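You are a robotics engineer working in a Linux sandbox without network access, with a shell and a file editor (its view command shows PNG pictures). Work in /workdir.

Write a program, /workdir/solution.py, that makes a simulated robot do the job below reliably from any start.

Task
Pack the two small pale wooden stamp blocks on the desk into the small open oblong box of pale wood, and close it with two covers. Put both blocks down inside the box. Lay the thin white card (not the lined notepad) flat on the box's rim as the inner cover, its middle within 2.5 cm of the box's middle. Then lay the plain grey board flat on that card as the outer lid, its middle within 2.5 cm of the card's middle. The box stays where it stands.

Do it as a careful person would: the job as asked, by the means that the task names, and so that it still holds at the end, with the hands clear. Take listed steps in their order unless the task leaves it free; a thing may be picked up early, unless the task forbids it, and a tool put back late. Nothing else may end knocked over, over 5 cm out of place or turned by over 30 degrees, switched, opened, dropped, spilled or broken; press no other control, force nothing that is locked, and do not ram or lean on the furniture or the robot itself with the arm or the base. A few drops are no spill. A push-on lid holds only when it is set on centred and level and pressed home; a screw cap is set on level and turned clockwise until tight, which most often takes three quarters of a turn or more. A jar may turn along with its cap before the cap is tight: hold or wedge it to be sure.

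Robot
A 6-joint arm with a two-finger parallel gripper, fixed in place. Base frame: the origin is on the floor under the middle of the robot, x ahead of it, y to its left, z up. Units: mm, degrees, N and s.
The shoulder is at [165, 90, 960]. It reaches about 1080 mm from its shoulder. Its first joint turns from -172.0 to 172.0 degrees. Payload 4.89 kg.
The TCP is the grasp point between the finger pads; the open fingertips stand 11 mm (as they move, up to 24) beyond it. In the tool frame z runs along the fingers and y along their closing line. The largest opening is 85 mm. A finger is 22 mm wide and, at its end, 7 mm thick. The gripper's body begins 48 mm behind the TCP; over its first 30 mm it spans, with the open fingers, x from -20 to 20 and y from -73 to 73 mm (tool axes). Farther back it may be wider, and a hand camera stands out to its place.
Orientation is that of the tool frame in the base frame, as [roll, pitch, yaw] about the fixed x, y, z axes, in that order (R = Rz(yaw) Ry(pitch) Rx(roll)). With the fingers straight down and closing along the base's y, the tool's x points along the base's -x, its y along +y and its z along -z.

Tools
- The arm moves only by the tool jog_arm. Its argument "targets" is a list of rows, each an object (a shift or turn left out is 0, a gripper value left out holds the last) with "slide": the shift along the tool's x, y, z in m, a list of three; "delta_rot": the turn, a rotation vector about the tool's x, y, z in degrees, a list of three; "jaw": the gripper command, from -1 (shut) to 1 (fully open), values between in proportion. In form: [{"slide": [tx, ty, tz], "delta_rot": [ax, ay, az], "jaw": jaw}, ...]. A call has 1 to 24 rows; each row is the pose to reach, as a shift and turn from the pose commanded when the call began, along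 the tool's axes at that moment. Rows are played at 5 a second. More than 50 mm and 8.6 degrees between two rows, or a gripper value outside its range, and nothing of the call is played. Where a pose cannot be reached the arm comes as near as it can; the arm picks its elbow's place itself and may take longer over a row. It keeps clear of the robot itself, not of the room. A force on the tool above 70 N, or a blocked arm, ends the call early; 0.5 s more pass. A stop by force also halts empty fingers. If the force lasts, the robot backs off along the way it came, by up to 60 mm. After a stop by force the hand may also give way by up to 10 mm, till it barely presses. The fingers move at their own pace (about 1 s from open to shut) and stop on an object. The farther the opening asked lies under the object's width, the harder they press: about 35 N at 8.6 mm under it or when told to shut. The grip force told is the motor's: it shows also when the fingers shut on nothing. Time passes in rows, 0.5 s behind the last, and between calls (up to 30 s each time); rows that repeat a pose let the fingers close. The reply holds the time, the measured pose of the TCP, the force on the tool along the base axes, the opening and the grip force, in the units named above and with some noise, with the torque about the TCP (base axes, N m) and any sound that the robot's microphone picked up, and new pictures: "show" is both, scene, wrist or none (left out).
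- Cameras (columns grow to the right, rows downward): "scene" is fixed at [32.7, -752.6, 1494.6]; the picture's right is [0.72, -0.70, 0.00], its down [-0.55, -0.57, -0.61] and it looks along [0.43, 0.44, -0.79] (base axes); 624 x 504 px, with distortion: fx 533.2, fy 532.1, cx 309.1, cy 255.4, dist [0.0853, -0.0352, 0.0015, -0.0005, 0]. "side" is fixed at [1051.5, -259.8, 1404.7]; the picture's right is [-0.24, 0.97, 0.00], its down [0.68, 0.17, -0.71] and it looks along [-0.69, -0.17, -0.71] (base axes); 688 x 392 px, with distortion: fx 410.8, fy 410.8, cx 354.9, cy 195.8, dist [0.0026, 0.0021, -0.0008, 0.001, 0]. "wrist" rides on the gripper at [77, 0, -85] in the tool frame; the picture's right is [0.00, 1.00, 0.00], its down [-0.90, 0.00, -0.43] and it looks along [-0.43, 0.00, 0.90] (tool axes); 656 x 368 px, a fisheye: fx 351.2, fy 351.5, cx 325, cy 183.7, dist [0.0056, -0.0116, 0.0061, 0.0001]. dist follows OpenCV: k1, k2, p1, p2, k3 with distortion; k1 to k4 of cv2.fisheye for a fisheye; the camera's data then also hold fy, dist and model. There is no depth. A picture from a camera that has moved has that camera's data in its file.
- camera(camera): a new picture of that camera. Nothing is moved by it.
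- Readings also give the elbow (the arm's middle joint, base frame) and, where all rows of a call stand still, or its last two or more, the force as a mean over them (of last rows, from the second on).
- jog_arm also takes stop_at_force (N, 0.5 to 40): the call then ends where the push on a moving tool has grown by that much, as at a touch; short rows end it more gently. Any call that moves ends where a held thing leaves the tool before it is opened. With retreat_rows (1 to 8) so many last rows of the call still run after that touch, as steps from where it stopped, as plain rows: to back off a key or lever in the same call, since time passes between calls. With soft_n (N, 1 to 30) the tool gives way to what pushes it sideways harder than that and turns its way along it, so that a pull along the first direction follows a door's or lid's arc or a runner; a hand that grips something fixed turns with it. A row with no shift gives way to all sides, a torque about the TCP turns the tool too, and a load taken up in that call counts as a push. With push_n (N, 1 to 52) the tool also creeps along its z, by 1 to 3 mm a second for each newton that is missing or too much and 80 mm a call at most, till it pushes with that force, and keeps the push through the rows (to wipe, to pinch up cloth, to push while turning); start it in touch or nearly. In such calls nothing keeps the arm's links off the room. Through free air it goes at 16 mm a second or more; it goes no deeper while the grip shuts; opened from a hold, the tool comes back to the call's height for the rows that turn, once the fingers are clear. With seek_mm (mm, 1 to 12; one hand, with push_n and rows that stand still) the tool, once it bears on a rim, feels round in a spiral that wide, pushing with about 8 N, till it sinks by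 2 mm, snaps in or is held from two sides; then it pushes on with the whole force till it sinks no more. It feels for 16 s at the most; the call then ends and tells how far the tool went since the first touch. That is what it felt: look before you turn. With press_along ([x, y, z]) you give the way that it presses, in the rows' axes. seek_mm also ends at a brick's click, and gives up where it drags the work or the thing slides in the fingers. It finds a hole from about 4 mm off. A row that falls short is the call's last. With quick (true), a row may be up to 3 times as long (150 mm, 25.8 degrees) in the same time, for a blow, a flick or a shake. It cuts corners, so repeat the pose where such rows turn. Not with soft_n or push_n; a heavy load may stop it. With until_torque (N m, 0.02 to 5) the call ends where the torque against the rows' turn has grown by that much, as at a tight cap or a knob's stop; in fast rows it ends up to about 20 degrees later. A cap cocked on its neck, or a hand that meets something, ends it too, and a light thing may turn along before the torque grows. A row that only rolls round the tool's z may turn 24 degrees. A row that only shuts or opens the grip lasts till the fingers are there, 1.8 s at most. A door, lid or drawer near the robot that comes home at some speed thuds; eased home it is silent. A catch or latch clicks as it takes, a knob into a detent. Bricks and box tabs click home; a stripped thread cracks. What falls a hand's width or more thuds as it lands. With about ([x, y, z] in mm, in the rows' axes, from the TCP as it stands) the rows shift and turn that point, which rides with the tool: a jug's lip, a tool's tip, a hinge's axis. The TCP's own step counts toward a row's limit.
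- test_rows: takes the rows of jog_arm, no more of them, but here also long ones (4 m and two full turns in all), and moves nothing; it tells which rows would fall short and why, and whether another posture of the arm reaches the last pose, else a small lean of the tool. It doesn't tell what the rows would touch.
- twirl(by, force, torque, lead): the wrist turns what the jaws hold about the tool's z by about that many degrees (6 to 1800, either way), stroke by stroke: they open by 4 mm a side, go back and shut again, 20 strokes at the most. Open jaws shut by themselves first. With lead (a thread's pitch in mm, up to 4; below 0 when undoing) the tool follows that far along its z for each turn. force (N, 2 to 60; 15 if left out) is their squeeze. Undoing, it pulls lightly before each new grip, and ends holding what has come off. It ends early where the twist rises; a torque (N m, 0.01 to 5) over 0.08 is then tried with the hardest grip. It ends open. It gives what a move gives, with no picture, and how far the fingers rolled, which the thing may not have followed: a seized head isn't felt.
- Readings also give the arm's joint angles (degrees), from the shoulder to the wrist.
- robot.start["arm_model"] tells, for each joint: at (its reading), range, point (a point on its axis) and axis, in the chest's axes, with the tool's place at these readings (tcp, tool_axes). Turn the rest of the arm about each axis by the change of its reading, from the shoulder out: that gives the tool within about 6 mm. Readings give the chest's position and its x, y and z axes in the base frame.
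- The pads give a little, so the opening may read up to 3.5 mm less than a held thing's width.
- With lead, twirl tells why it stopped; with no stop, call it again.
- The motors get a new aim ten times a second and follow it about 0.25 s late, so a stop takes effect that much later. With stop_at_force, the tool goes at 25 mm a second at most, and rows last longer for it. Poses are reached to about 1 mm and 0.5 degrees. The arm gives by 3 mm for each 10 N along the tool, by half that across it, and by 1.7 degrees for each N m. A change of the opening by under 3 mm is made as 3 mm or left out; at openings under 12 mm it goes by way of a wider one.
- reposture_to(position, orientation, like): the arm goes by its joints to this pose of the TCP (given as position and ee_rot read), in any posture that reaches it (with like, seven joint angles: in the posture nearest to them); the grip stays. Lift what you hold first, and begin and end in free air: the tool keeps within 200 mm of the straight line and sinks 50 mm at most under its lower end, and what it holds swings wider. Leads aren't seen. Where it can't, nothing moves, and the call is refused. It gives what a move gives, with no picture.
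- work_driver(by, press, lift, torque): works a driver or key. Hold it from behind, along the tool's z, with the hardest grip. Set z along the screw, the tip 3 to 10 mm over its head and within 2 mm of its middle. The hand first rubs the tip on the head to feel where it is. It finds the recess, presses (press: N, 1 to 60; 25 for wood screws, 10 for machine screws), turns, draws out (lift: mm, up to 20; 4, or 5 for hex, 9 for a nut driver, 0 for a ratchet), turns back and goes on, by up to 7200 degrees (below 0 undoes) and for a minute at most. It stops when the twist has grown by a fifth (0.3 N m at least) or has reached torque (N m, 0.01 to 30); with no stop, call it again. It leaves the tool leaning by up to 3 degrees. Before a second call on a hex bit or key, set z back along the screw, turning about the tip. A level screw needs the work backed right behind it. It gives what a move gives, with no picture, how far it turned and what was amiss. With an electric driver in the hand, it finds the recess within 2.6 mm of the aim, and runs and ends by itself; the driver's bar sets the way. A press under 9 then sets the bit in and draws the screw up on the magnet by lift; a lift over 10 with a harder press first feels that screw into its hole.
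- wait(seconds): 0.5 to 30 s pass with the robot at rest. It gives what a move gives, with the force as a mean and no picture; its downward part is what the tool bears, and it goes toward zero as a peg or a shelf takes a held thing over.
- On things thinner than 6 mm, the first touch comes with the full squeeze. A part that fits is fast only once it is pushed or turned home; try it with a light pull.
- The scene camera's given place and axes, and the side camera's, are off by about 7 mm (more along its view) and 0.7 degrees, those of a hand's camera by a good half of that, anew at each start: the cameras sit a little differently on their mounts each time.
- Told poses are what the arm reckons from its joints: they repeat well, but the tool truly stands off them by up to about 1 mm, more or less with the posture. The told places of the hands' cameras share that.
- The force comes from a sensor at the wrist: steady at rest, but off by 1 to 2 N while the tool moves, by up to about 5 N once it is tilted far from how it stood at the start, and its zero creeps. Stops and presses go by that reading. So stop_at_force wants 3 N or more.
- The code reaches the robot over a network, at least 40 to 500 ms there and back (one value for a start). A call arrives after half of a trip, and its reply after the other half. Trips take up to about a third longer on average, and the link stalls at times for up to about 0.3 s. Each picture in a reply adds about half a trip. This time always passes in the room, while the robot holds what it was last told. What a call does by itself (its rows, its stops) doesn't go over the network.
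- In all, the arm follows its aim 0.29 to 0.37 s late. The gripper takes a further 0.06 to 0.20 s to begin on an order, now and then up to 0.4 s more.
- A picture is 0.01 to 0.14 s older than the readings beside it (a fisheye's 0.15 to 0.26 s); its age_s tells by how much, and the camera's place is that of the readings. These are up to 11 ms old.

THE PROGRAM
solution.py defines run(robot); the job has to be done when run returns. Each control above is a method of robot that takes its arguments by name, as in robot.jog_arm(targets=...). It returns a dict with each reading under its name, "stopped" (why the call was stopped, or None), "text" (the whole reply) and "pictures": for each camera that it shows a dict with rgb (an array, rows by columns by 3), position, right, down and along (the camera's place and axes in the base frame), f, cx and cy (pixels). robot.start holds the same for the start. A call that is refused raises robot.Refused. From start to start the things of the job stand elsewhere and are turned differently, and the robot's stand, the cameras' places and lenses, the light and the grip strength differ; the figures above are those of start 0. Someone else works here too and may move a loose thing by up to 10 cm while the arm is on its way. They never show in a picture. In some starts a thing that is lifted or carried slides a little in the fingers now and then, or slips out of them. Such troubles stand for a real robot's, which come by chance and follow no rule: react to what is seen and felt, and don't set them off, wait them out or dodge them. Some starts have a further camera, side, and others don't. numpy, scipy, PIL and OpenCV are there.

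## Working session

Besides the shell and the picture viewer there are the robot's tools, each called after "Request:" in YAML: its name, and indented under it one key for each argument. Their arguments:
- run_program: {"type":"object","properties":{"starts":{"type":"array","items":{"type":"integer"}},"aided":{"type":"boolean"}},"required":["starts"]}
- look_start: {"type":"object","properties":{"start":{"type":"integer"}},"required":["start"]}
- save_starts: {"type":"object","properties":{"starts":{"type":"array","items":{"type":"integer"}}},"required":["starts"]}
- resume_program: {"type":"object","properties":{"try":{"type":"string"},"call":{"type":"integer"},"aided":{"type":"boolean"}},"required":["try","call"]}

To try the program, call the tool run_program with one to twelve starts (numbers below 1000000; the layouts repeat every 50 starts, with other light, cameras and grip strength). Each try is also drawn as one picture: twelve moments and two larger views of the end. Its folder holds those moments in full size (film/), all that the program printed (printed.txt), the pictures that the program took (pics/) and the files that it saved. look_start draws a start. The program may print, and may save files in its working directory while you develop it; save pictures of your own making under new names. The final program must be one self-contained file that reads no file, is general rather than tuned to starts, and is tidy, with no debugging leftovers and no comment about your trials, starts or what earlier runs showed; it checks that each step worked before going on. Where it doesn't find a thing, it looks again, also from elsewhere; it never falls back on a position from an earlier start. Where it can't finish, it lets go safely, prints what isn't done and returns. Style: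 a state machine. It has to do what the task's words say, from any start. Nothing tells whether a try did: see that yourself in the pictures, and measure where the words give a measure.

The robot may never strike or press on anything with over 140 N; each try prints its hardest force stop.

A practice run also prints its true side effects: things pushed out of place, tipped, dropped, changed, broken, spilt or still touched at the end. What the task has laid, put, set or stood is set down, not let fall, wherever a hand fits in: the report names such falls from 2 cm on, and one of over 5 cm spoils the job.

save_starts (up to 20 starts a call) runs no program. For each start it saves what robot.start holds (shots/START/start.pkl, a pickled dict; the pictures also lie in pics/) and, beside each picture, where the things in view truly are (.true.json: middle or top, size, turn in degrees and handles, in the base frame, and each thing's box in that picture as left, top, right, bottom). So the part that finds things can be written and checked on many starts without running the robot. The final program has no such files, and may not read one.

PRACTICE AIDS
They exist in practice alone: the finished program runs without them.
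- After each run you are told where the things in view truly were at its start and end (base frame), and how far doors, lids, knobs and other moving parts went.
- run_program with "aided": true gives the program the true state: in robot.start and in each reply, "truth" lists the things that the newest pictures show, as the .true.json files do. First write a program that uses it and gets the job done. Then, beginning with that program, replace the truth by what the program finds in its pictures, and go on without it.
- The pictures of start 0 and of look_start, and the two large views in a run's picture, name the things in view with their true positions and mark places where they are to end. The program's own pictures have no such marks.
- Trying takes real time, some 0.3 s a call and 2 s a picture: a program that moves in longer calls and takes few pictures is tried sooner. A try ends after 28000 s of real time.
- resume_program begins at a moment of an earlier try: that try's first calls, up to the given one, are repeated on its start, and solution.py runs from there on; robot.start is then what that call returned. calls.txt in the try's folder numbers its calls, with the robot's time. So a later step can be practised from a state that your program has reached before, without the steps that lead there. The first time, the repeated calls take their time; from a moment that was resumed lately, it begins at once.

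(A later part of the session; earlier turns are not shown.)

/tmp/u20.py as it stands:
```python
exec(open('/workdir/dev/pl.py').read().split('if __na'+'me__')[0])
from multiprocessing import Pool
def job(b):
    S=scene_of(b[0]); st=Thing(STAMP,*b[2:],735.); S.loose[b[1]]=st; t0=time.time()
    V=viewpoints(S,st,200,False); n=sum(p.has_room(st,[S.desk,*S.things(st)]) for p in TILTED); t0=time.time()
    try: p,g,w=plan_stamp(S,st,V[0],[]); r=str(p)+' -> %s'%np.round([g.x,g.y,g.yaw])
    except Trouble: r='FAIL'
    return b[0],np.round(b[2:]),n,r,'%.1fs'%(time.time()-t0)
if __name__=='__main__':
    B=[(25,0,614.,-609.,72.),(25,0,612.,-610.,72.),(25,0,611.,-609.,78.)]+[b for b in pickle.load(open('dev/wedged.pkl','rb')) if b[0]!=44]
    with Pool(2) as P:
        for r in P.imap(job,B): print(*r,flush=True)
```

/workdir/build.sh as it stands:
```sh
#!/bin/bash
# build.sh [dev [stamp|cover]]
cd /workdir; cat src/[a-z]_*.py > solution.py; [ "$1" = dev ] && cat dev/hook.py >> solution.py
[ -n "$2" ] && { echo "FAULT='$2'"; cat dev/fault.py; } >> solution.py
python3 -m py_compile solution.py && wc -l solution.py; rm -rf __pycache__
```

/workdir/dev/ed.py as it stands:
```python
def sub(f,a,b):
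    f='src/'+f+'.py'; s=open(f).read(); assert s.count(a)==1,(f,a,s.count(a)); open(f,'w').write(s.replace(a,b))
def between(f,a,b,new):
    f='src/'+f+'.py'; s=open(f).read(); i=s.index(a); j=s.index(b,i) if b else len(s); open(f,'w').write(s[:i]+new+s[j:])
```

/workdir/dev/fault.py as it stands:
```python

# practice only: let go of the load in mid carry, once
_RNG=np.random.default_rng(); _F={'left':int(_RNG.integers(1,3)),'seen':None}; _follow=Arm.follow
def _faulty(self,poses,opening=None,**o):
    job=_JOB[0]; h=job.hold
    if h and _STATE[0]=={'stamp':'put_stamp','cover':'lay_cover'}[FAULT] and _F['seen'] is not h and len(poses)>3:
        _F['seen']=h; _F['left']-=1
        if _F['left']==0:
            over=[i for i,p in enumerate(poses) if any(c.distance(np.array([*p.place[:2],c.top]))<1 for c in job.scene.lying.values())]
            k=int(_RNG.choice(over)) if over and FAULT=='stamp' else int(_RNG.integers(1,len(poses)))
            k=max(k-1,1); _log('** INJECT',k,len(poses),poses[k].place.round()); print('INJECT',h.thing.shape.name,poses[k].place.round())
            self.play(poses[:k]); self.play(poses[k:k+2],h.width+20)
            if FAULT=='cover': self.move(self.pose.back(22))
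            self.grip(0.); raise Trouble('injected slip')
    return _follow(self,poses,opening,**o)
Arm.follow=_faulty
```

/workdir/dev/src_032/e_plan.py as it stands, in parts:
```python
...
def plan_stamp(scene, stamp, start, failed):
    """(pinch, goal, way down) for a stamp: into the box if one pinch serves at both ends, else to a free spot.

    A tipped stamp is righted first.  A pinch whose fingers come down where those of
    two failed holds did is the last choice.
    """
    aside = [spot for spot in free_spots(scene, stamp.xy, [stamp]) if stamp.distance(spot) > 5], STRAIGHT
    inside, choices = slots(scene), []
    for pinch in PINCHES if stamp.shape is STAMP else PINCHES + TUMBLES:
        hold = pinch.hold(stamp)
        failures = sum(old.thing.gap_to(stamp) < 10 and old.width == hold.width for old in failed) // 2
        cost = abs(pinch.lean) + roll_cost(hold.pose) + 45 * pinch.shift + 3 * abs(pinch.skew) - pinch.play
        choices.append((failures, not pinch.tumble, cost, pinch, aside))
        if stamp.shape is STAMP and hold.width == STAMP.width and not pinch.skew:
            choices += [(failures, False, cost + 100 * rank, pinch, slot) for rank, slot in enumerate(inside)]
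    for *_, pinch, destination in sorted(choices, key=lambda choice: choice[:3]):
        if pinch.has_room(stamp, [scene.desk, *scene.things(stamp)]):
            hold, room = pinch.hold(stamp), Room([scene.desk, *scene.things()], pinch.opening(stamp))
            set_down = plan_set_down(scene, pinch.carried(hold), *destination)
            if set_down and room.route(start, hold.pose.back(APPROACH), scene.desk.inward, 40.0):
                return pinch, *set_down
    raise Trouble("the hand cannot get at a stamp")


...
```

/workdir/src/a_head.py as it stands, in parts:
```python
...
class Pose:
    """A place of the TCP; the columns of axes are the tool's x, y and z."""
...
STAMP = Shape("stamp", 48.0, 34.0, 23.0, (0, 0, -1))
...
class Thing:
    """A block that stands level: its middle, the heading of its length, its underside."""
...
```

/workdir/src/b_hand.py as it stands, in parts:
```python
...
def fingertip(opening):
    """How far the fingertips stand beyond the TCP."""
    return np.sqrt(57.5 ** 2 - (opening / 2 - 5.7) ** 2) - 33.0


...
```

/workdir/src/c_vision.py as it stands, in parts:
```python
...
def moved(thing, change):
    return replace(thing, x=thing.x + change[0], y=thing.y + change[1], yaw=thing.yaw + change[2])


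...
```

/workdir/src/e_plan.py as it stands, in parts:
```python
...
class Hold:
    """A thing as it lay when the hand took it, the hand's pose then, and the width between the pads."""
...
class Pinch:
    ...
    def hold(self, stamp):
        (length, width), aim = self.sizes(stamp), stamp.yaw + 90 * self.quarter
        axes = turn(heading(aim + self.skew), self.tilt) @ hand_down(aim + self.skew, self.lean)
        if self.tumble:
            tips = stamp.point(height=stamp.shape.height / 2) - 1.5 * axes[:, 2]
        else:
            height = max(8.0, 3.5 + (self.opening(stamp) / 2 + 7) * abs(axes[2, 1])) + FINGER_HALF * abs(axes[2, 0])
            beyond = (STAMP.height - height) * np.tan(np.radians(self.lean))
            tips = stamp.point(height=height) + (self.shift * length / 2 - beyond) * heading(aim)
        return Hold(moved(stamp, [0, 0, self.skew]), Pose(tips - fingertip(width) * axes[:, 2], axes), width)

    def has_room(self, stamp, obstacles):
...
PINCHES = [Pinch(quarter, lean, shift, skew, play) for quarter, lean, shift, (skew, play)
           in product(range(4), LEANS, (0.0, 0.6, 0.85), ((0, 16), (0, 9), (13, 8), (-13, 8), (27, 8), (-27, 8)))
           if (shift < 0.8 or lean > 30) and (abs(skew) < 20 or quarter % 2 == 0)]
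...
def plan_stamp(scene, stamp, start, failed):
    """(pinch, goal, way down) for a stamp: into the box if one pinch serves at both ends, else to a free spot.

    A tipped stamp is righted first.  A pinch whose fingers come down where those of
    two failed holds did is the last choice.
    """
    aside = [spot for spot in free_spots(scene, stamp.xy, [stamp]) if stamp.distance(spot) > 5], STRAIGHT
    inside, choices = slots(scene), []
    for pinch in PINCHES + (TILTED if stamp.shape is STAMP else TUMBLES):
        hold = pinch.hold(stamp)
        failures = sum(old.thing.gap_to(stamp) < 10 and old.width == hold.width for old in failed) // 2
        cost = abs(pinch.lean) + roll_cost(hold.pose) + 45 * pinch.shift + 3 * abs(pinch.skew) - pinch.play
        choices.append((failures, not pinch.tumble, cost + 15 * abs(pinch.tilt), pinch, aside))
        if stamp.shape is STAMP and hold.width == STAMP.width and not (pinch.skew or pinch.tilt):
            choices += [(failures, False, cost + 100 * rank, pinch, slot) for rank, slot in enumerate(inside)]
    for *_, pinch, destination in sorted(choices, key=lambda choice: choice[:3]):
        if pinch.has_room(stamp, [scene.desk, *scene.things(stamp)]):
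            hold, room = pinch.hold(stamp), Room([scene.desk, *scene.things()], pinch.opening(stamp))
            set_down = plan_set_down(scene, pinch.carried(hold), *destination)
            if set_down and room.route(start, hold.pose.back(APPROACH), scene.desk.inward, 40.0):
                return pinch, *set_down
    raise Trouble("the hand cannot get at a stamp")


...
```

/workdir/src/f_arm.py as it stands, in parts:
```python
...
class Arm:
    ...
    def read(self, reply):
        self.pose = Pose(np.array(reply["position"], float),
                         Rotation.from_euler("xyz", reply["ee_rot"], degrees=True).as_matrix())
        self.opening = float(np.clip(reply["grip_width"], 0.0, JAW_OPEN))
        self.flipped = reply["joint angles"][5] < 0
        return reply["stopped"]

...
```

View /workdir/runs/036_start225/film.png

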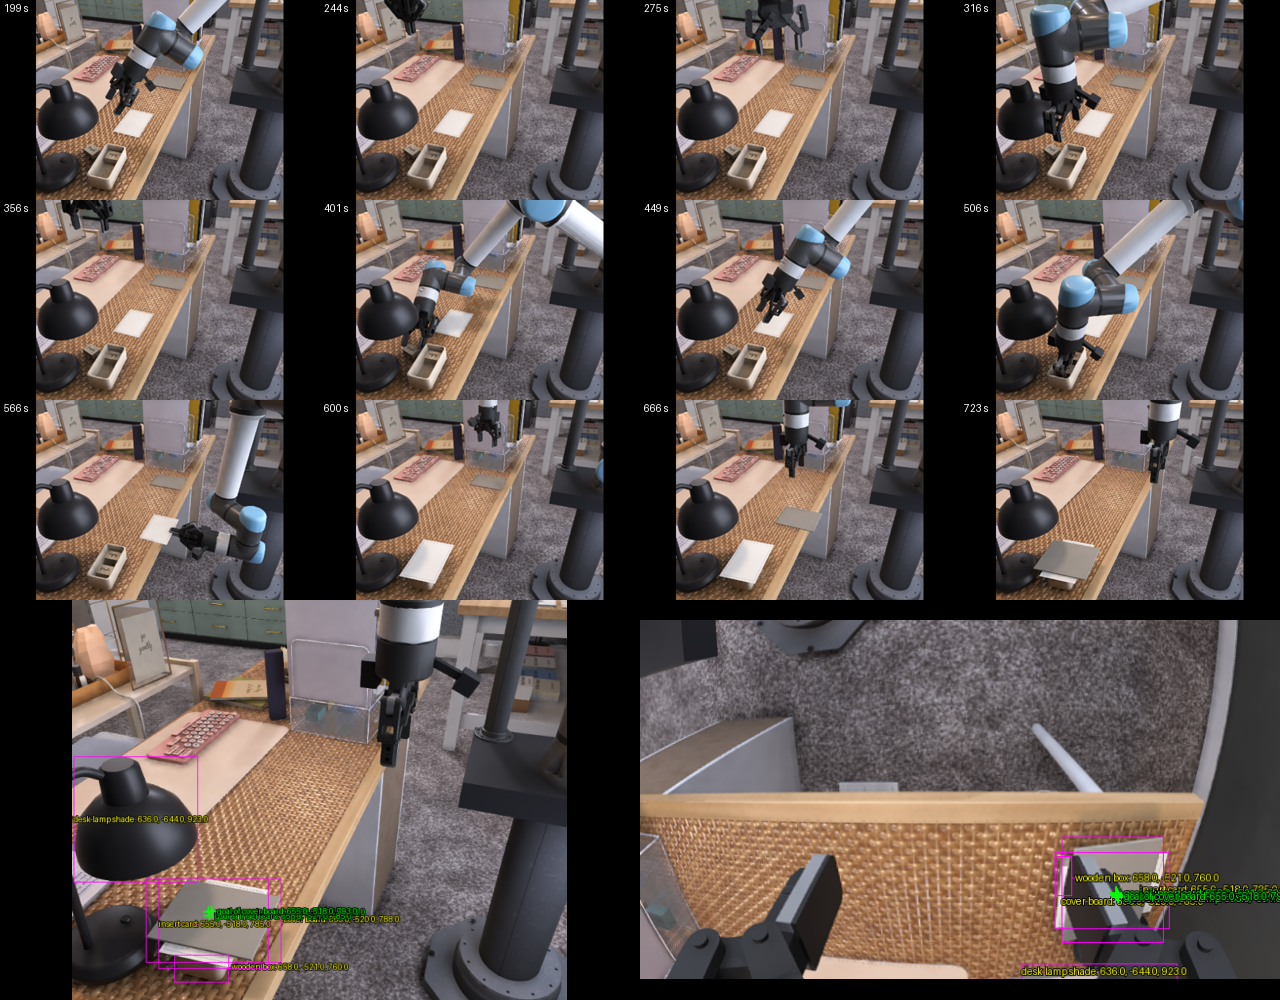

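```bash
cd /workdir && export OMP_NUM_THREADS=1 && cat > /tmp/ed5.py <<'EOF'
exec(open('dev/ed.py').read())
sub('e_plan','''        return Hold(moved(stamp, [0, 0, self.skew]), Pose(tips - fingertip(width) * axes[:, 2], axes), width)
''','''        width += 13.0 * abs(axes[2, 1])     # tilted pads meet the stamp at different heights
        return Hold(moved(stamp, [0, 0, self.skew]), Pose(tips - fingertip(width) * axes[:, 2], axes), width)
''')
sub('e_plan','''hold.width == STAMP.width and not (pinch.skew or pinch.tilt):''','''pinch.quarter % 2 == 0 and not (pinch.skew or pinch.tilt):''')
EOF
python3 /tmp/ed5.py && sed -n '/^class Pinch/,/^def roll_cost/p' src/e_plan.py && sed -n '/^def plan_stamp/,/^def plan_lift/p' src/e_plan.py; python3 - <<'EOF'
exec(open('/workdir/dev/pl.py').read().split('if __na'+'me__')[0])
print(set(round(float(p.hold(Thing(STAMP,500,-500,33,735.)).width),18) for p in PINCHES))
EOF
```

```text
class Pinch:
    """A way to take a stamp from above."""
    quarter: int            # over which of its four sides the camera stands
    lean: float
    shift: float = 0.0      # of the fingers from its middle toward that side, as a share of the way
    skew: float = 0.0       # by how much the closing jaws turn the stamp
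    play: float = 16.0      # by how much the jaws stand wider than needed
    tilt: float = 0.0       # of the line between the jaws, which leans the hand sideways
    tumble: bool = False    # whether the hand swings over with the stamp, to right it

    def sizes(self, stamp):
        """The stamp's extent toward the camera and between the jaws."""
        return (stamp.shape.length, stamp.shape.width)[::-1 if self.quarter % 2 else 1]

    def opening(self, stamp):
        skew, tilt = np.radians(np.abs([self.skew, self.tilt]))
        return (self.sizes(stamp)[1] + 2 * FINGER_HALF * np.sin(skew)) / np.cos(skew) + 20 * np.sin(tilt) + self.play

    def hold(self, stamp):
        (length, width), aim = self.sizes(stamp), stamp.yaw + 90 * self.quarter
        axes = turn(heading(aim + self.skew), self.tilt) @ hand_down(aim + self.skew, self.lean)
        if self.tumble:
            tips = stamp.point(height=stamp.shape.height / 2) - 1.5 * axes[:, 2]
        else:
            height = max(8.0, 3.5 + (self.opening(stamp) / 2 + 7) * abs(axes[2, 1])) + FINGER_HALF * abs(axes[2, 0])
            beyond = (STAMP.height - height) * np.tan(np.radians(self.lean))
            tips = stamp.point(height=height) + (self.shift * length / 2 - beyond) * heading(aim)
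        width += 13.0 * abs(axes[2, 1])     # tilted pads meet the stamp at different heights
        return Hold(moved(stamp, [0, 0, self.skew]), Pose(tips - fingertip(width) * axes[:, 2], axes), width)

    def has_room(self, stamp, obstacles):
        pose = self.hold(stamp).pose
        return Room(obstacles, self.opening(stamp)).allows(0.5 if self.tilt else MARGIN, pose, pose.back(APPROACH))

    def carried(self, hold):
        return hold.tumbled() if self.tumble else hold


PINCHES = [Pinch(quarter, lean, shift, skew, play) for quarter, lean, shift, (skew, play)
           in product(range(4), LEANS, (0.0, 0.6, 0.85), ((0, 16), (0, 9), (13, 8), (-13, 8), (27, 8), (-27, 8)))
           if (shift < 0.8 or lean > 30) and (abs(skew) < 20 or quarter % 2 == 0)]
TILTED = [Pinch(quarter, lean, shift, skew, 7.0, tilt) for quarter, lean, shift, skew, tilt
          in product(range(4), range(25, 59, 3), (0.0, 0.6, 0.85), (0, 13, -13, 27, -27), (13, -13))
          if (shift < 0.8 or lean > 30) and (abs(skew) < 20 or quarter % 2 == 0)]
TUMBLES = [Pinch(quarter, lean, tumble=True) for quarter, lean in ((3, 45), (1, -45), (3, 36), (1, -54))]


def roll_cost(pose):
def plan_stamp(scene, stamp, start, failed):
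    """(pinch, goal, way down) for a stamp: into the box if one pinch serves at both ends, else to a free spot.

    A tipped stamp is righted first.  A pinch whose fingers come down where those of
    two failed holds did is the last choice.
    """
    aside = [spot for spot in free_spots(scene, stamp.xy, [stamp]) if stamp.distance(spot) > 5], STRAIGHT
    inside, choices = slots(scene), []
    for pinch in PINCHES + (TILTED if stamp.shape is STAMP else TUMBLES):
        hold = pinch.hold(stamp)
        failures = sum(old.thing.gap_to(stamp) < 10 and old.width == hold.width for old in failed) // 2
        cost = abs(pinch.lean) + roll_cost(hold.pose) + 45 * pinch.shift + 3 * abs(pinch.skew) - pinch.play
        choices.append((failures, not pinch.tumble, cost + 15 * abs(pinch.tilt), pinch, aside))
        if stamp.shape is STAMP and pinch.quarter % 2 == 0 and not (pinch.skew or pinch.tilt):
            choices += [(failures, False, cost + 100 * rank, pinch, slot) for rank, slot in enumerate(inside)]
    for *_, pinch, destination in sorted(choices, key=lambda choice: choice[:3]):
        if pinch.has_room(stamp, [scene.desk, *scene.things(stamp)]):
            hold, room = pinch.hold(stamp), Room([scene.desk, *scene.things()], pinch.opening(stamp))
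            set_down = plan_set_down(scene, pinch.carried(hold), *destination)
            if set_down and room.route(start, hold.pose.back(APPROACH), scene.desk.inward, 40.0):
                return pinch, *set_down
    raise Trouble("the hand cannot get at a stamp")


def plan_lift(scene, hold):
{48.0, 34.0}
```

```bash
cd /workdir && export OMP_NUM_THREADS=1 && cat > /tmp/ed6.py <<'EOF'
exec(open('dev/ed.py').read())
sub('e_plan','''        width += 13.0 * abs(axes[2, 1])     # tilted pads meet the stamp at different heights
''','''        width += abs(self.tilt) / 4     # tilted pads meet the stamp at different heights
''')
sub('e_plan','''pinch.quarter % 2 == 0 and not (pinch.skew or pinch.tilt):''','''hold.width == STAMP.width and not pinch.skew:''')
sub('e_plan','''    A tipped stamp is righted first.  A pinch whose fingers come down where those of
    two failed holds did is the last choice.
''','''    A tipped stamp is righted first, and tilted jaws get at one that is wedged under the lamp.
    A pinch whose fingers come down where those of two failed holds did is the last choice.
''')
EOF
python3 /tmp/ed6.py && ./build.sh dev && cat > dev/force_tilt.py <<'EOF'

# practice only: the first take of each stamp is a random tilted pinch
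_RNG=np.random.default_rng(); _plan=plan_stamp; _FORCED=Counter()
def plan_stamp(scene,stamp,start,failed):
    global PINCHES,TILTED
    k=len(scene.packed); _FORCED[k]+=1
    if _FORCED[k]<=2 and stamp.shape is STAMP:
        keep=PINCHES,TILTED
        try:
            for i in _RNG.permutation(len(keep[1]))[:200]:
                PINCHES,TILTED=[],[keep[1][i]]
                try: r=_plan(scene,stamp,start,[]); print('FORCED',*list(vars(r[0]).values())[:6]); return r
                except Trouble: pass
        finally: PINCHES,TILTED=keep
    return _plan(scene,stamp,start,failed)
EOF
cat dev/force_tilt.py >> solution.py; python3 -m py_compile solution.py; rm -rf __pycache__
```

```text
1918 solution.py
```

Request:
run_program:
  starts: [130,131,132,133]
  aided: true

```text
start 130: the program ran to its end; ended at 492 s after 189 calls; force stops 0; side effects: none; picture: runs/037_start130/film.png
truly, at the start (base frame, mm): wooden stamp middle [354.0, -487.0, 746.0], turned 167.0 degrees; wooden box middle [755.0, -451.0, 760.0], turned 5.0 degrees; wooden stamp middle [606.0, -469.0, 746.0], turned -18.0 degrees; insert card middle [434.0, -584.0, 735.0], turned 0.0 degrees; cane desk top top [100.0, -695.0, 735.0], turned 0.0 degrees; cover board middle [164.0, -513.0, 737.0], turned 0.0 degrees; file folder middle [-32.0, -544.0, 987.0], turned -3.0 degrees; file folder middle [-48.0, -549.0, 984.0], turned -3.0 degrees; spiral notebook middle [-64.0, -553.0, 977.0], turned -3.0 degrees; sketchbook middle [-80.0, -559.0, 962.0], turned -3.0 degrees; journal middle [-96.0, -559.0, 962.0], turned -3.0 degrees; planner middle [-122.0, -557.0, 959.0], turned -3.0 degrees; acrylic file sorter middle [-165.0, -535.0, 862.0], turned -3.0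 degrees; file folder middle [-195.0, -538.0, 987.0], turned -3.0 degrees; pen box middle [-88.0, -728.0, 835.0], turned -52.0 degrees; small box middle [-111.0, -616.0, 758.0], turned -2.0 degrees
truly, at the end (base frame, mm): wooden stamp middle [715.0, -453.0, 751.0], turned 94.0 degrees; wooden box middle [755.0, -451.0, 760.0], turned 5.0 degrees; wooden stamp middle [772.0, -449.0, 751.0], turned -85.0 degrees; insert card middle [755.0, -446.0, 785.0], turned 5.0 degrees; cane desk top top [100.0, -695.0, 735.0], turned 0.0 degrees; cover board middle [755.0, -442.0, 788.0], turned 9.0 degrees; desk lamp shade middle [686.0, -594.0, 923.0], turned to -0.0 degrees (shut 0.0, open 50.0)
truly, parts that move: desk lamp shade turns from 0 (shut) to 50 (open) degrees: -0 at the start, -0 to -0 on the way, -0 at the end; desk lamp button slides from 0 (shut) to 2 (open) mm: -0 at the start, -0 to -0 on the way, -0 at the end; keyboard delete key slides from 0 (shut) to 2 (open) mm: -0 at the start, -0 to -0 on the way, -0 at the end; keyboard zero key slides from 0 (shut) to 2 (open) mm: -0 at the start, -0 to -0 on the way, -0 at the end; keyboard dash key slides from 0 (shut) to 2 (open) mm: -0 at the start, -0 to -0 on the way, -0 at the end; keyboard nine key slides from 0 (shut) to 2 (open) mm: -0 at the start, -0 to -0 on the way, -0 at the end; keyboard p key slides from 0 (shut) to 2 (open) mm: -0 at the start, -0 to -0 on the way, -0 at the end; keyboard enter key slides from 0 (shut) to 2 (open) mm: -0 at the start, -0 to -0 on the way, -0 at the end
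FORCED 2 28 0.0 -13 7.0 -13
FORCED 0 25 0.0 27 7.0 13
FORCED 2 40 0.0 -27 7.0 13
FORCED 0 37 0.6 -27 7.0 13
Done.
MD CB TS PS TS PS TS PS CB MR CB TS PS TS TS PS CB SC SC SC TC LC CC SC SC SC TC LC CC | t 492 calls 189 pics 38 real 641

start 131: the program ran to its end; ended at 535 s after 191 calls; force stops 0; side effects: none; picture: runs/037_start131/film.png
truly, at the start (base frame, mm): wooden stamp middle [621.0, -582.0, 746.0], turned 146.0 degrees; wooden box middle [741.0, -460.0, 760.0], turned 5.0 degrees; wooden stamp middle [313.0, -591.0, 746.0], turned 11.0 degrees; insert card middle [492.0, -501.0, 735.0], turned 0.0 degrees; cane desk top top [100.0, -695.0, 735.0], turned 0.0 degrees; cover board middle [160.0, -517.0, 737.0], turned 0.0 degrees; desk lamp shade middle [686.0, -594.0, 923.0], turned to -0.0 degrees (shut 0.0, open 50.0); file folder middle [-32.0, -544.0, 987.0], turned -3.0 degrees; file folder middle [-48.0, -549.0, 984.0], turned -3.0 degrees; spiral notebook middle [-64.0, -553.0, 977.0], turned -3.0 degrees; keyboard delete key middle [226.0, -839.0, 754.0], slid to -0.0 (shut 0.0, open 2.0); sketchbook middle [-80.0, -559.0, 962.0], turned -3.0 degrees; desk mat middle [240.0, -835.0, 736.0], turned -1.0 degrees; keyboard zero key middle [181.0, -840.0, 754.0], slid to -0.0 (shut 0.0, open 2.0); keyboard dash key middle [227.0, -860.0, 754.0], slid to -0.0 (shut 0.0, open 2.0)
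truly, at the end (base frame, mm): wooden stamp middle [762.0, -458.0, 751.0], turned -85.0 degrees; wooden box middle [741.0, -460.0, 760.0], turned 5.0 degrees; wooden stamp middle [703.0, -464.0, 751.0], turned 94.0 degrees; insert card middle [741.0, -455.0, 785.0], turned 5.0 degrees; cane desk top top [100.0, -695.0, 735.0], turned 0.0 degrees; cover board middle [740.0, -451.0, 788.0], turned 9.0 degrees; desk lamp shade middle [686.0, -594.0, 923.0], turned to -0.0 degrees (shut 0.0, open 50.0)
truly, parts that move: desk lamp shade turns from 0 (shut) to 50 (open) degrees: -0 at the start, -0 to -0 on the way, -0 at the end; keyboard delete key slides from 0 (shut) to 2 (open) mm: -0 at the start, -0 to -0 on the way, -0 at the end; keyboard zero key slides from 0 (shut) to 2 (open) mm: -0 at the start, -0 to -0 on the way, -0 at the end; keyboard dash key slides from 0 (shut) to 2 (open) mm: -0 at the start, -0 to -0 on the way, -0 at the end; desk lamp button slides from 0 (shut) to 2 (open) mm: -0 at the start, -0 to -0 on the way, -0 at the end; keyboard nine key slides from 0 (shut) to 2 (open) mm: -0 at the start, -0 to -0 on the way, -0 at the end; keyboard p key slides from 0 (shut) to 2 (open) mm: -0 at the start, -0 to -0 on the way, -0 at the end; keyboard enter key slides from 0 (shut) to 2 (open) mm: -0 at the start, -0 to -0 on the way, -0 at the end
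FORCED 0 37 0.6 -27 7.0 13
FORCED 0 25 0.6 27 7.0 -13
TAKE_STAMP: the fingers did not close on the stamp
FORCED 3 34 0.6 -13 7.0 13
FORCED 1 34 0.0 0 7.0 13
Done.
MD CB TS TS R S CB TS PS CB MR CB TS PS TS PS TS PS CB SC SC TC LC CC SC SC SC TC LC CC | t 535 calls 191 pics 42 real 689

start 132: the program ran to its end; ended at 491 s after 179 calls; force stops 0; side effects: none; picture: runs/037_start132/film.png
truly, at the start (base frame, mm): wooden stamp middle [561.0, -630.0, 746.0], turned 167.0 degrees; wooden box middle [754.0, -509.0, 760.0], turned 5.0 degrees; wooden stamp middle [423.0, -586.0, 746.0], turned -176.0 degrees; insert card middle [583.0, -534.0, 735.0], turned 0.0 degrees; cane desk top top [100.0, -745.0, 735.0], turned 0.0 degrees; cover board middle [136.0, -584.0, 737.0], turned 0.0 degrees; desk lamp shade middle [686.0, -644.0, 923.0], turned to -0.0 degrees (shut 0.0, open 50.0)
truly, at the end (base frame, mm): wooden stamp middle [772.0, -506.0, 751.0], turned 95.0 degrees; wooden box middle [754.0, -509.0, 760.0], turned 5.0 degrees; wooden stamp middle [715.0, -510.0, 751.0], turned -86.0 degrees; insert card middle [753.0, -504.0, 785.0], turned 6.0 degrees; cane desk top top [100.0, -745.0, 735.0], turned 0.0 degrees; cover board middle [752.0, -500.0, 788.0], turned 6.0 degrees; desk lamp shade middle [686.0, -644.0, 923.0], turned to -0.0 degrees (shut 0.0, open 50.0)
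truly, parts that move: desk lamp shade turns from 0 (shut) to 50 (open) degrees: -0 at the start, -0 to -0 on the way, -0 at the end; desk lamp button slides from 0 (shut) to 2 (open) mm: -0 at the start, -0 to -0 on the way, -0 at the end; keyboard delete key slides from 0 (shut) to 2 (open) mm: -0 at the start, -0 to -0 on the way, -0 at the end; keyboard dash key slides from 0 (shut) to 2 (open) mm: -0 at the start, -0 to -0 on the way, -0 at the end; keyboard zero key slides from 0 (shut) to 2 (open) mm: -0 at the start, -0 to -0 on the way, -0 at the end; keyboard enter key slides from 0 (shut) to 2 (open) mm: -0 at the start, -0 to -0 on the way, -0 at the end; keyboard p key slides from 0 (shut) to 2 (open) mm: -0 at the start, -0 to -0 on the way, -0 at the end; keyboard nine key slides from 0 (shut) to 2 (open) mm: -0 at the start, -0 to -0 on the way, -0 at the end
FORCED 1 49 0.6 -13 7.0 -13
TAKE_STAMP: the fingers did not close on the stamp
FORCED 2 31 0.0 -13 7.0 -13
FORCED 2 46 0.85 27 7.0 -13
FORCED 2 43 0.0 0 7.0 -13
Done.
MD CB TS R S CB TS TS PS CB MR CB TS TS PS TS PS CB SC SC TC LC CC SC SC SC TC LC CC | t 491 calls 179 pics 41 real 633

start 133: the program ran to its end; ended at 538 s after 180 calls; force stops 0; side effects: none; picture: runs/037_start133/film.png
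truly, at the start (base frame, mm): wooden stamp middle [533.0, -445.0, 746.0], turned 60.0 degrees; wooden box middle [696.0, -507.0, 760.0], turned 5.0 degrees; wooden stamp middle [367.0, -467.0, 746.0], turned 131.0 degrees; insert card middle [516.0, -530.0, 735.0], turned 0.0 degrees; cane desk top top [150.0, -745.0, 735.0], turned 0.0 degrees; cover board middle [277.0, -490.0, 737.0], turned 0.0 degrees; desk lamp shade middle [736.0, -644.0, 923.0], turned to -0.0 degrees (shut 0.0, open 50.0); file folder middle [18.0, -594.0, 987.0], turned -3.0 degrees; file folder middle [2.0, -599.0, 984.0], turned -3.0 degrees; spiral notebook middle [-14.0, -603.0, 977.0], turned -3.0 degrees
truly, at the end (base frame, mm): wooden stamp middle [674.0, -508.0, 751.0], turned -84.0 degrees; wooden box middle [696.0, -507.0, 760.0], turned 5.0 degrees; wooden stamp middle [733.0, -503.0, 751.0], turned 96.0 degrees; insert card middle [693.0, -504.0, 785.0], turned 5.0 degrees; cover board middle [690.0, -502.0, 788.0], turned 5.0 degrees; desk lamp shade middle [736.0, -644.0, 923.0], turned to -0.0 degrees (shut 0.0, open 50.0)
truly, parts that move: desk lamp shade turns from 0 (shut) to 50 (open) degrees: -0 at the start, -0 to -0 on the way, -0 at the end; keyboard delete key slides from 0 (shut) to 2 (open) mm: -0 at the start, -0 to -0 on the way, -0 at the end; keyboard dash key slides from 0 (shut) to 2 (open) mm: -0 at the start, -0 to -0 on the way, -0 at the end; keyboard zero key slides from 0 (shut) to 2 (open) mm: -0 at the start, -0 to -0 on the way, -0 at the end; keyboard nine key slides from 0 (shut) to 2 (open) mm: -0 at the start, -0 to -0 on the way, -0 at the end; keyboard p key slides from 0 (shut) to 2 (open) mm: -0 at the start, -0 to -0 on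 the way, -0 at the end; keyboard enter key slides from 0 (shut) to 2 (open) mm: -0 at the start, -0 to -0 on the way, -0 at the end; keyboard eight key slides from 0 (shut) to 2 (open) mm: -0 at the start, -0 to -0 on the way, -0 at the end
FORCED 0 46 0.0 27 7.0 -13
FORCED 2 46 0.85 13 7.0 -13
TAKE_STAMP: the fingers did not close on the stamp
FORCED 1 37 0.0 -13 7.0 -13
FORCED 2 43 0.6 -27 7.0 13
Done.
MD CB TS TS R S CB TS PS CB MR CB TS PS TS PS TS PS CB SC SC TC LC CC SC SC TC LC CC | t 538 calls 180 pics 40 real 727
```

```bash
cd /workdir && for s in 130 131 132 133; do echo "--- $s"; awk '/plan_stamp.*tilt=-?13/{p=1;n=0} p{n++; if ($0 ~ /plan_stamp|confirm|\*\*|!!|truth wooden stamp|jog n2  /) print; if(n>16||$0~/== (take_stamp|recover)/)p=0}' runs/037_start$s/log.txt | sed -e 's/q\[.*\]//' -e 's/Pinch//;s/, play.*tilt/ tilt/;s/, tumble=False//' | cut -c1-150 | grep -v "w85\|^$" | head -42; done | cut -c1-130 | awk '/^---|plan_stamp|confirm stamp False|!!|\*\*/{print;next} /jog n2/{match($0,/w[0-9.]+ *$/); printf "%s ", substr($0,RSTART); next}'
```

```text
--- 130
   plan_stamp (quarter=2, lean=28, shift=0.0, skew=-13 tilt=-13)
w52.4   w52.4   w36.1   w42.8      plan_stamp (quarter=0, lean=25, shift=0.0, skew=27 tilt=13)
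w61.9   w61.9   w36.7   w42.0      plan_stamp (quarter=2, lean=40, shift=0.0, skew=-27 tilt=13)
w61.3   w61.3   w36.4   ** SLID wooden stamp take_stamp # 87 [-5.6  1.5  4.4] ([588.0, -489.0, 791.0], -41.0, 4)
w42.0      plan_stamp (quarter=0, lean=37, shift=0.6, skew=-27 tilt=13)
w61.3     confirm stamp False
--- 131
   plan_stamp (quarter=0, lean=37, shift=0.6, skew=-27 tilt=13)
w61.9     confirm stamp False
   plan_stamp (quarter=0, lean=25, shift=0.6, skew=27 tilt=-13)
w61.9   w61.9   w0.0   ** MOVED wooden stamp ([309.0, -617.0, 746.0], 29.0, 0) from ([313.0, -591.0, 746.0], 11.0, 0) take_stamp # 35
w61.2   !! Trouble('the fingers did not close on the stamp')
   plan_stamp (quarter=3, lean=34, shift=0.6, skew=-13 tilt=13)
w65.9   w65.9   w49.7   w56.5      plan_stamp (quarter=1, lean=34, shift=0.0, skew=0 tilt=13)
w59.0   w59.0   w50.0   w56.5   --- 132
   plan_stamp (quarter=1, lean=49, shift=0.6, skew=-13 tilt=-13)
w66.4   w66.4      #31 jog n2  t89 p[420.3, -561.0, 769.1] F[-0.8, -0.1, 0.1] w24.8  stopped in row 2: the held thing left the tool; the commande ** MOVED wooden stamp ([415.0, -598.0, 746.0], -153.0, 0) from ([423.0, -586.0, 746.0], -176.0, 0) take_stamp # 31
w66.4   ** MOVED wooden stamp ([412.0, -609.0, 746.0], -143.0, 0) from ([415.0, -598.0, 746.0], -153.0, 0) take_stamp # 32
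!! Trouble('the fingers did not close on the stamp')
   plan_stamp (quarter=2, lean=31, shift=0.0, skew=-13 tilt=-13)
w52.4     confirm stamp False
   plan_stamp (quarter=2, lean=46, shift=0.85, skew=27 tilt=-13)
w62.0     confirm stamp False
   plan_stamp (quarter=2, lean=43, shift=0.0, skew=0 tilt=-13)
w46.0   w46.0   w35.6   w42.8   ** SLID wooden stamp put_stamp # 92 [2.9 1.  3.3] ([444.0, -624.0, 746.0], 94.0, 0)
--- 133
   plan_stamp (quarter=0, lean=46, shift=0.0, skew=27 tilt=-13)
w61.2     confirm stamp False
   plan_stamp (quarter=2, lean=46, shift=0.85, skew=13 tilt=-13)
w52.0   w52.0   w0.0   ** MOVED wooden stamp ([384.0, -470.0, 746.0], 121.0, 0) from ([367.0, -467.0, 746.0], 131.0, 0) take_stamp # 35
w52.0   !! Trouble('the fingers did not close on the stamp')
   plan_stamp (quarter=1, lean=37, shift=0.0, skew=-13 tilt=-13)
w66.0   w66.0   w51.2   w51.2   w56.8      plan_stamp (quarter=2, lean=43, shift=0.6, skew=-27 tilt=13)
w61.2   w61.2   w36.4   ** MOVED wooden stamp ([376.0, -634.0, 747.0], -90.0, 1) from ([379.0, -628.0, 746.0], -73.0, 0) take_stamp # 99
w42.3   
```

```bash
cd /workdir && export OMP_NUM_THREADS=1 && cat > /tmp/ed7.py <<'EOF'
exec(open('dev/ed.py').read())
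sub('e_plan','''range(25, 59, 3), (0.0, 0.6, 0.85), (0, 13, -13, 27, -27), (13, -13))
          if (shift < 0.8 or lean > 30) and (abs(skew) < 20 or quarter % 2 == 0)]''','''range(25, 59, 3), (0.0, 0.3, 0.6), (0, 13, -13, 27, -27), (13, -13))
          if abs(skew) < 20 or quarter % 2 == 0]''')
EOF
python3 /tmp/ed7.py && ./build.sh && python3 dev/lint.py; python3 /tmp/u20.py | cut -c1-130; diff dev/solution_032.py solution.py; time python3 dev/fake.py 'list(range(0,50))+list(range(700,760))' 0.04 | cut -c1-200
```

```text
1825 solution.py
once: ['numpy', 'map_desk', 'survey', 'check_box', 'make_room', 'take_stamp', 'put_stamp', 'slide_cover', 'take_cover', 'lay_cover', 'check_cover', 'retake_cover', 'recover']
long [] trailing []
[]
25 [ 614. -609.   72.] 3 Pinch(quarter=1, lean=52, shift=0.0, skew=13, play=7.0, tilt=-13, tumble=False) -> [ 540. -481.   95.] 1.
25 [ 612. -610.   72.] 9 Pinch(quarter=1, lean=52, shift=0.0, skew=0, play=7.0, tilt=-13, tumble=False) -> [ 540. -481.   95.] 1.2
25 [ 611. -609.   78.] 12 Pinch(quarter=1, lean=52, shift=0.0, skew=0, play=7.0, tilt=-13, tumble=False) -> [ 540. -481.   95.] 1.
3 [ 738. -567.  146.] 0 FAIL 1.5s
8 [ 630. -600.   82.] 0 FAIL 1.7s
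15 [ 631. -601. -169.] 9 Pinch(quarter=0, lean=52, shift=0.6, skew=0, play=7.0, tilt=13, tumble=False) -> [ 540. -481.   95.] 1.6s
20 [ 584. -656.  149.] 63 Pinch(quarter=0, lean=40, shift=0.0, skew=0, play=7.0, tilt=-13, tumble=False) -> [ 420. -651.   95.] 1.
20 [ 582. -650.  157.] 45 Pinch(quarter=0, lean=40, shift=0.0, skew=0, play=7.0, tilt=-13, tumble=False) -> [ 420. -651.   95.] 1.
37 [ 691. -638.   25.] 7 Pinch(quarter=2, lean=52, shift=0.0, skew=-27, play=7.0, tilt=13, tumble=False) -> [ 600. -531.  -85.] 1.
38 [ 608. -527.   86.] 2 Pinch(quarter=0, lean=34, shift=0.0, skew=13, play=7.0, tilt=-13, tumble=False) -> [ 400. -571.   95.] 1.
38 [ 597. -542.   82.] 15 Pinch(quarter=1, lean=43, shift=0.3, skew=0, play=7.0, tilt=-13, tumble=False) -> [ 400. -571.   95.] 1.
39 [ 622. -586.  -83.] 7 Pinch(quarter=2, lean=25, shift=0.0, skew=0, play=7.0, tilt=-13, tumble=False) -> [ 500. -521.  -85.] 1.1
47 [ 715. -601.  -87.] 12 Pinch(quarter=3, lean=52, shift=0.3, skew=0, play=7.0, tilt=-13, tumble=False) -> [ 520. -571.  -85.] 1.
1071a1072
>     tilt: float = 0.0       # of the line between the jaws, which leans the hand sideways
1079,1080c1080,1081
<         skew = np.radians(abs(self.skew))
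<         return (self.sizes(stamp)[1] + 2 * FINGER_HALF * np.sin(skew)) / np.cos(skew) + self.play
---
>         skew, tilt = np.radians(np.abs([self.skew, self.tilt]))
>         return (self.sizes(stamp)[1] + 2 * FINGER_HALF * np.sin(skew)) / np.cos(skew) + 20 * np.sin(tilt) + self.play
1084c1085
<         axes = hand_down(aim + self.skew, self.lean)
---
>         axes = turn(heading(aim + self.skew), self.tilt) @ hand_down(aim + self.skew, self.lean)
1088c1089
<             height = 8.0 + FINGER_HALF * abs(axes[2, 0])
---
>             height = max(8.0, 3.5 + (self.opening(stamp) / 2 + 7) * abs(axes[2, 1])) + FINGER_HALF * abs(axes[2, 0])
1090a1092
>         width += abs(self.tilt) / 4     # tilted pads meet the stamp at different heights
1095c1097
<         return Room(obstacles, self.opening(stamp)).allows(MARGIN, pose, pose.back(APPROACH))
---
>         return Room(obstacles, self.opening(stamp)).allows(0.5 if self.tilt else MARGIN, pose, pose.back(APPROACH))
1103a1106,1108
> TILTED = [Pinch(quarter, lean, shift, skew, 7.0, tilt) for quarter, lean, shift, skew, tilt
>           in product(range(4), range(25, 59, 3), (0.0, 0.3, 0.6), (0, 13, -13, 27, -27), (13, -13))
>           if abs(skew) < 20 or quarter % 2 == 0]
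1217,1218c1222,1223
<     A tipped stamp is righted first.  A pinch whose fingers come down where those of
<     two failed holds did is the last choice.
---
>     A tipped stamp is righted first, and tilted jaws get at one that is wedged under the lamp.
>     A pinch whose fingers come down where those of two failed holds did is the last choice.
1222c1227
<     for pinch in PINCHES if stamp.shape is STAMP else PINCHES + TUMBLES:
---
>     for pinch in PINCHES + (TILTED if stamp.shape is STAMP else TUMBLES):
1226c1231
<         choices.append((failures, not pinch.tumble, cost, pinch, aside))
---
>         choices.append((failures, not pinch.tumble, cost + 15 * abs(pinch.tilt), pinch, aside))
728 FAIL stop@map_desk drop@put_stamp !take_stamp:the hand cannot get at a stamp x9 stop@check_box | states 52 11s Not done: second stamp in the box, card on the box, board on the card.
109 of 110
real	6m54.518s
user	13m19.477s
sys	0m0.216s
```

```bash
cd /workdir && cp solution.py dev/solution_038.py && rm -rf dev/src_038 && cp -r src dev/src_038 && ls runs | sed 's/.*start//' | sort -nu | awk '$1>=130' | tr '\n' ' '
```

```text
130 131 132 133 139 144 153 159 171 172 189 194 202 204 207 208 209 215 221 222 225 229 271 272 
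```

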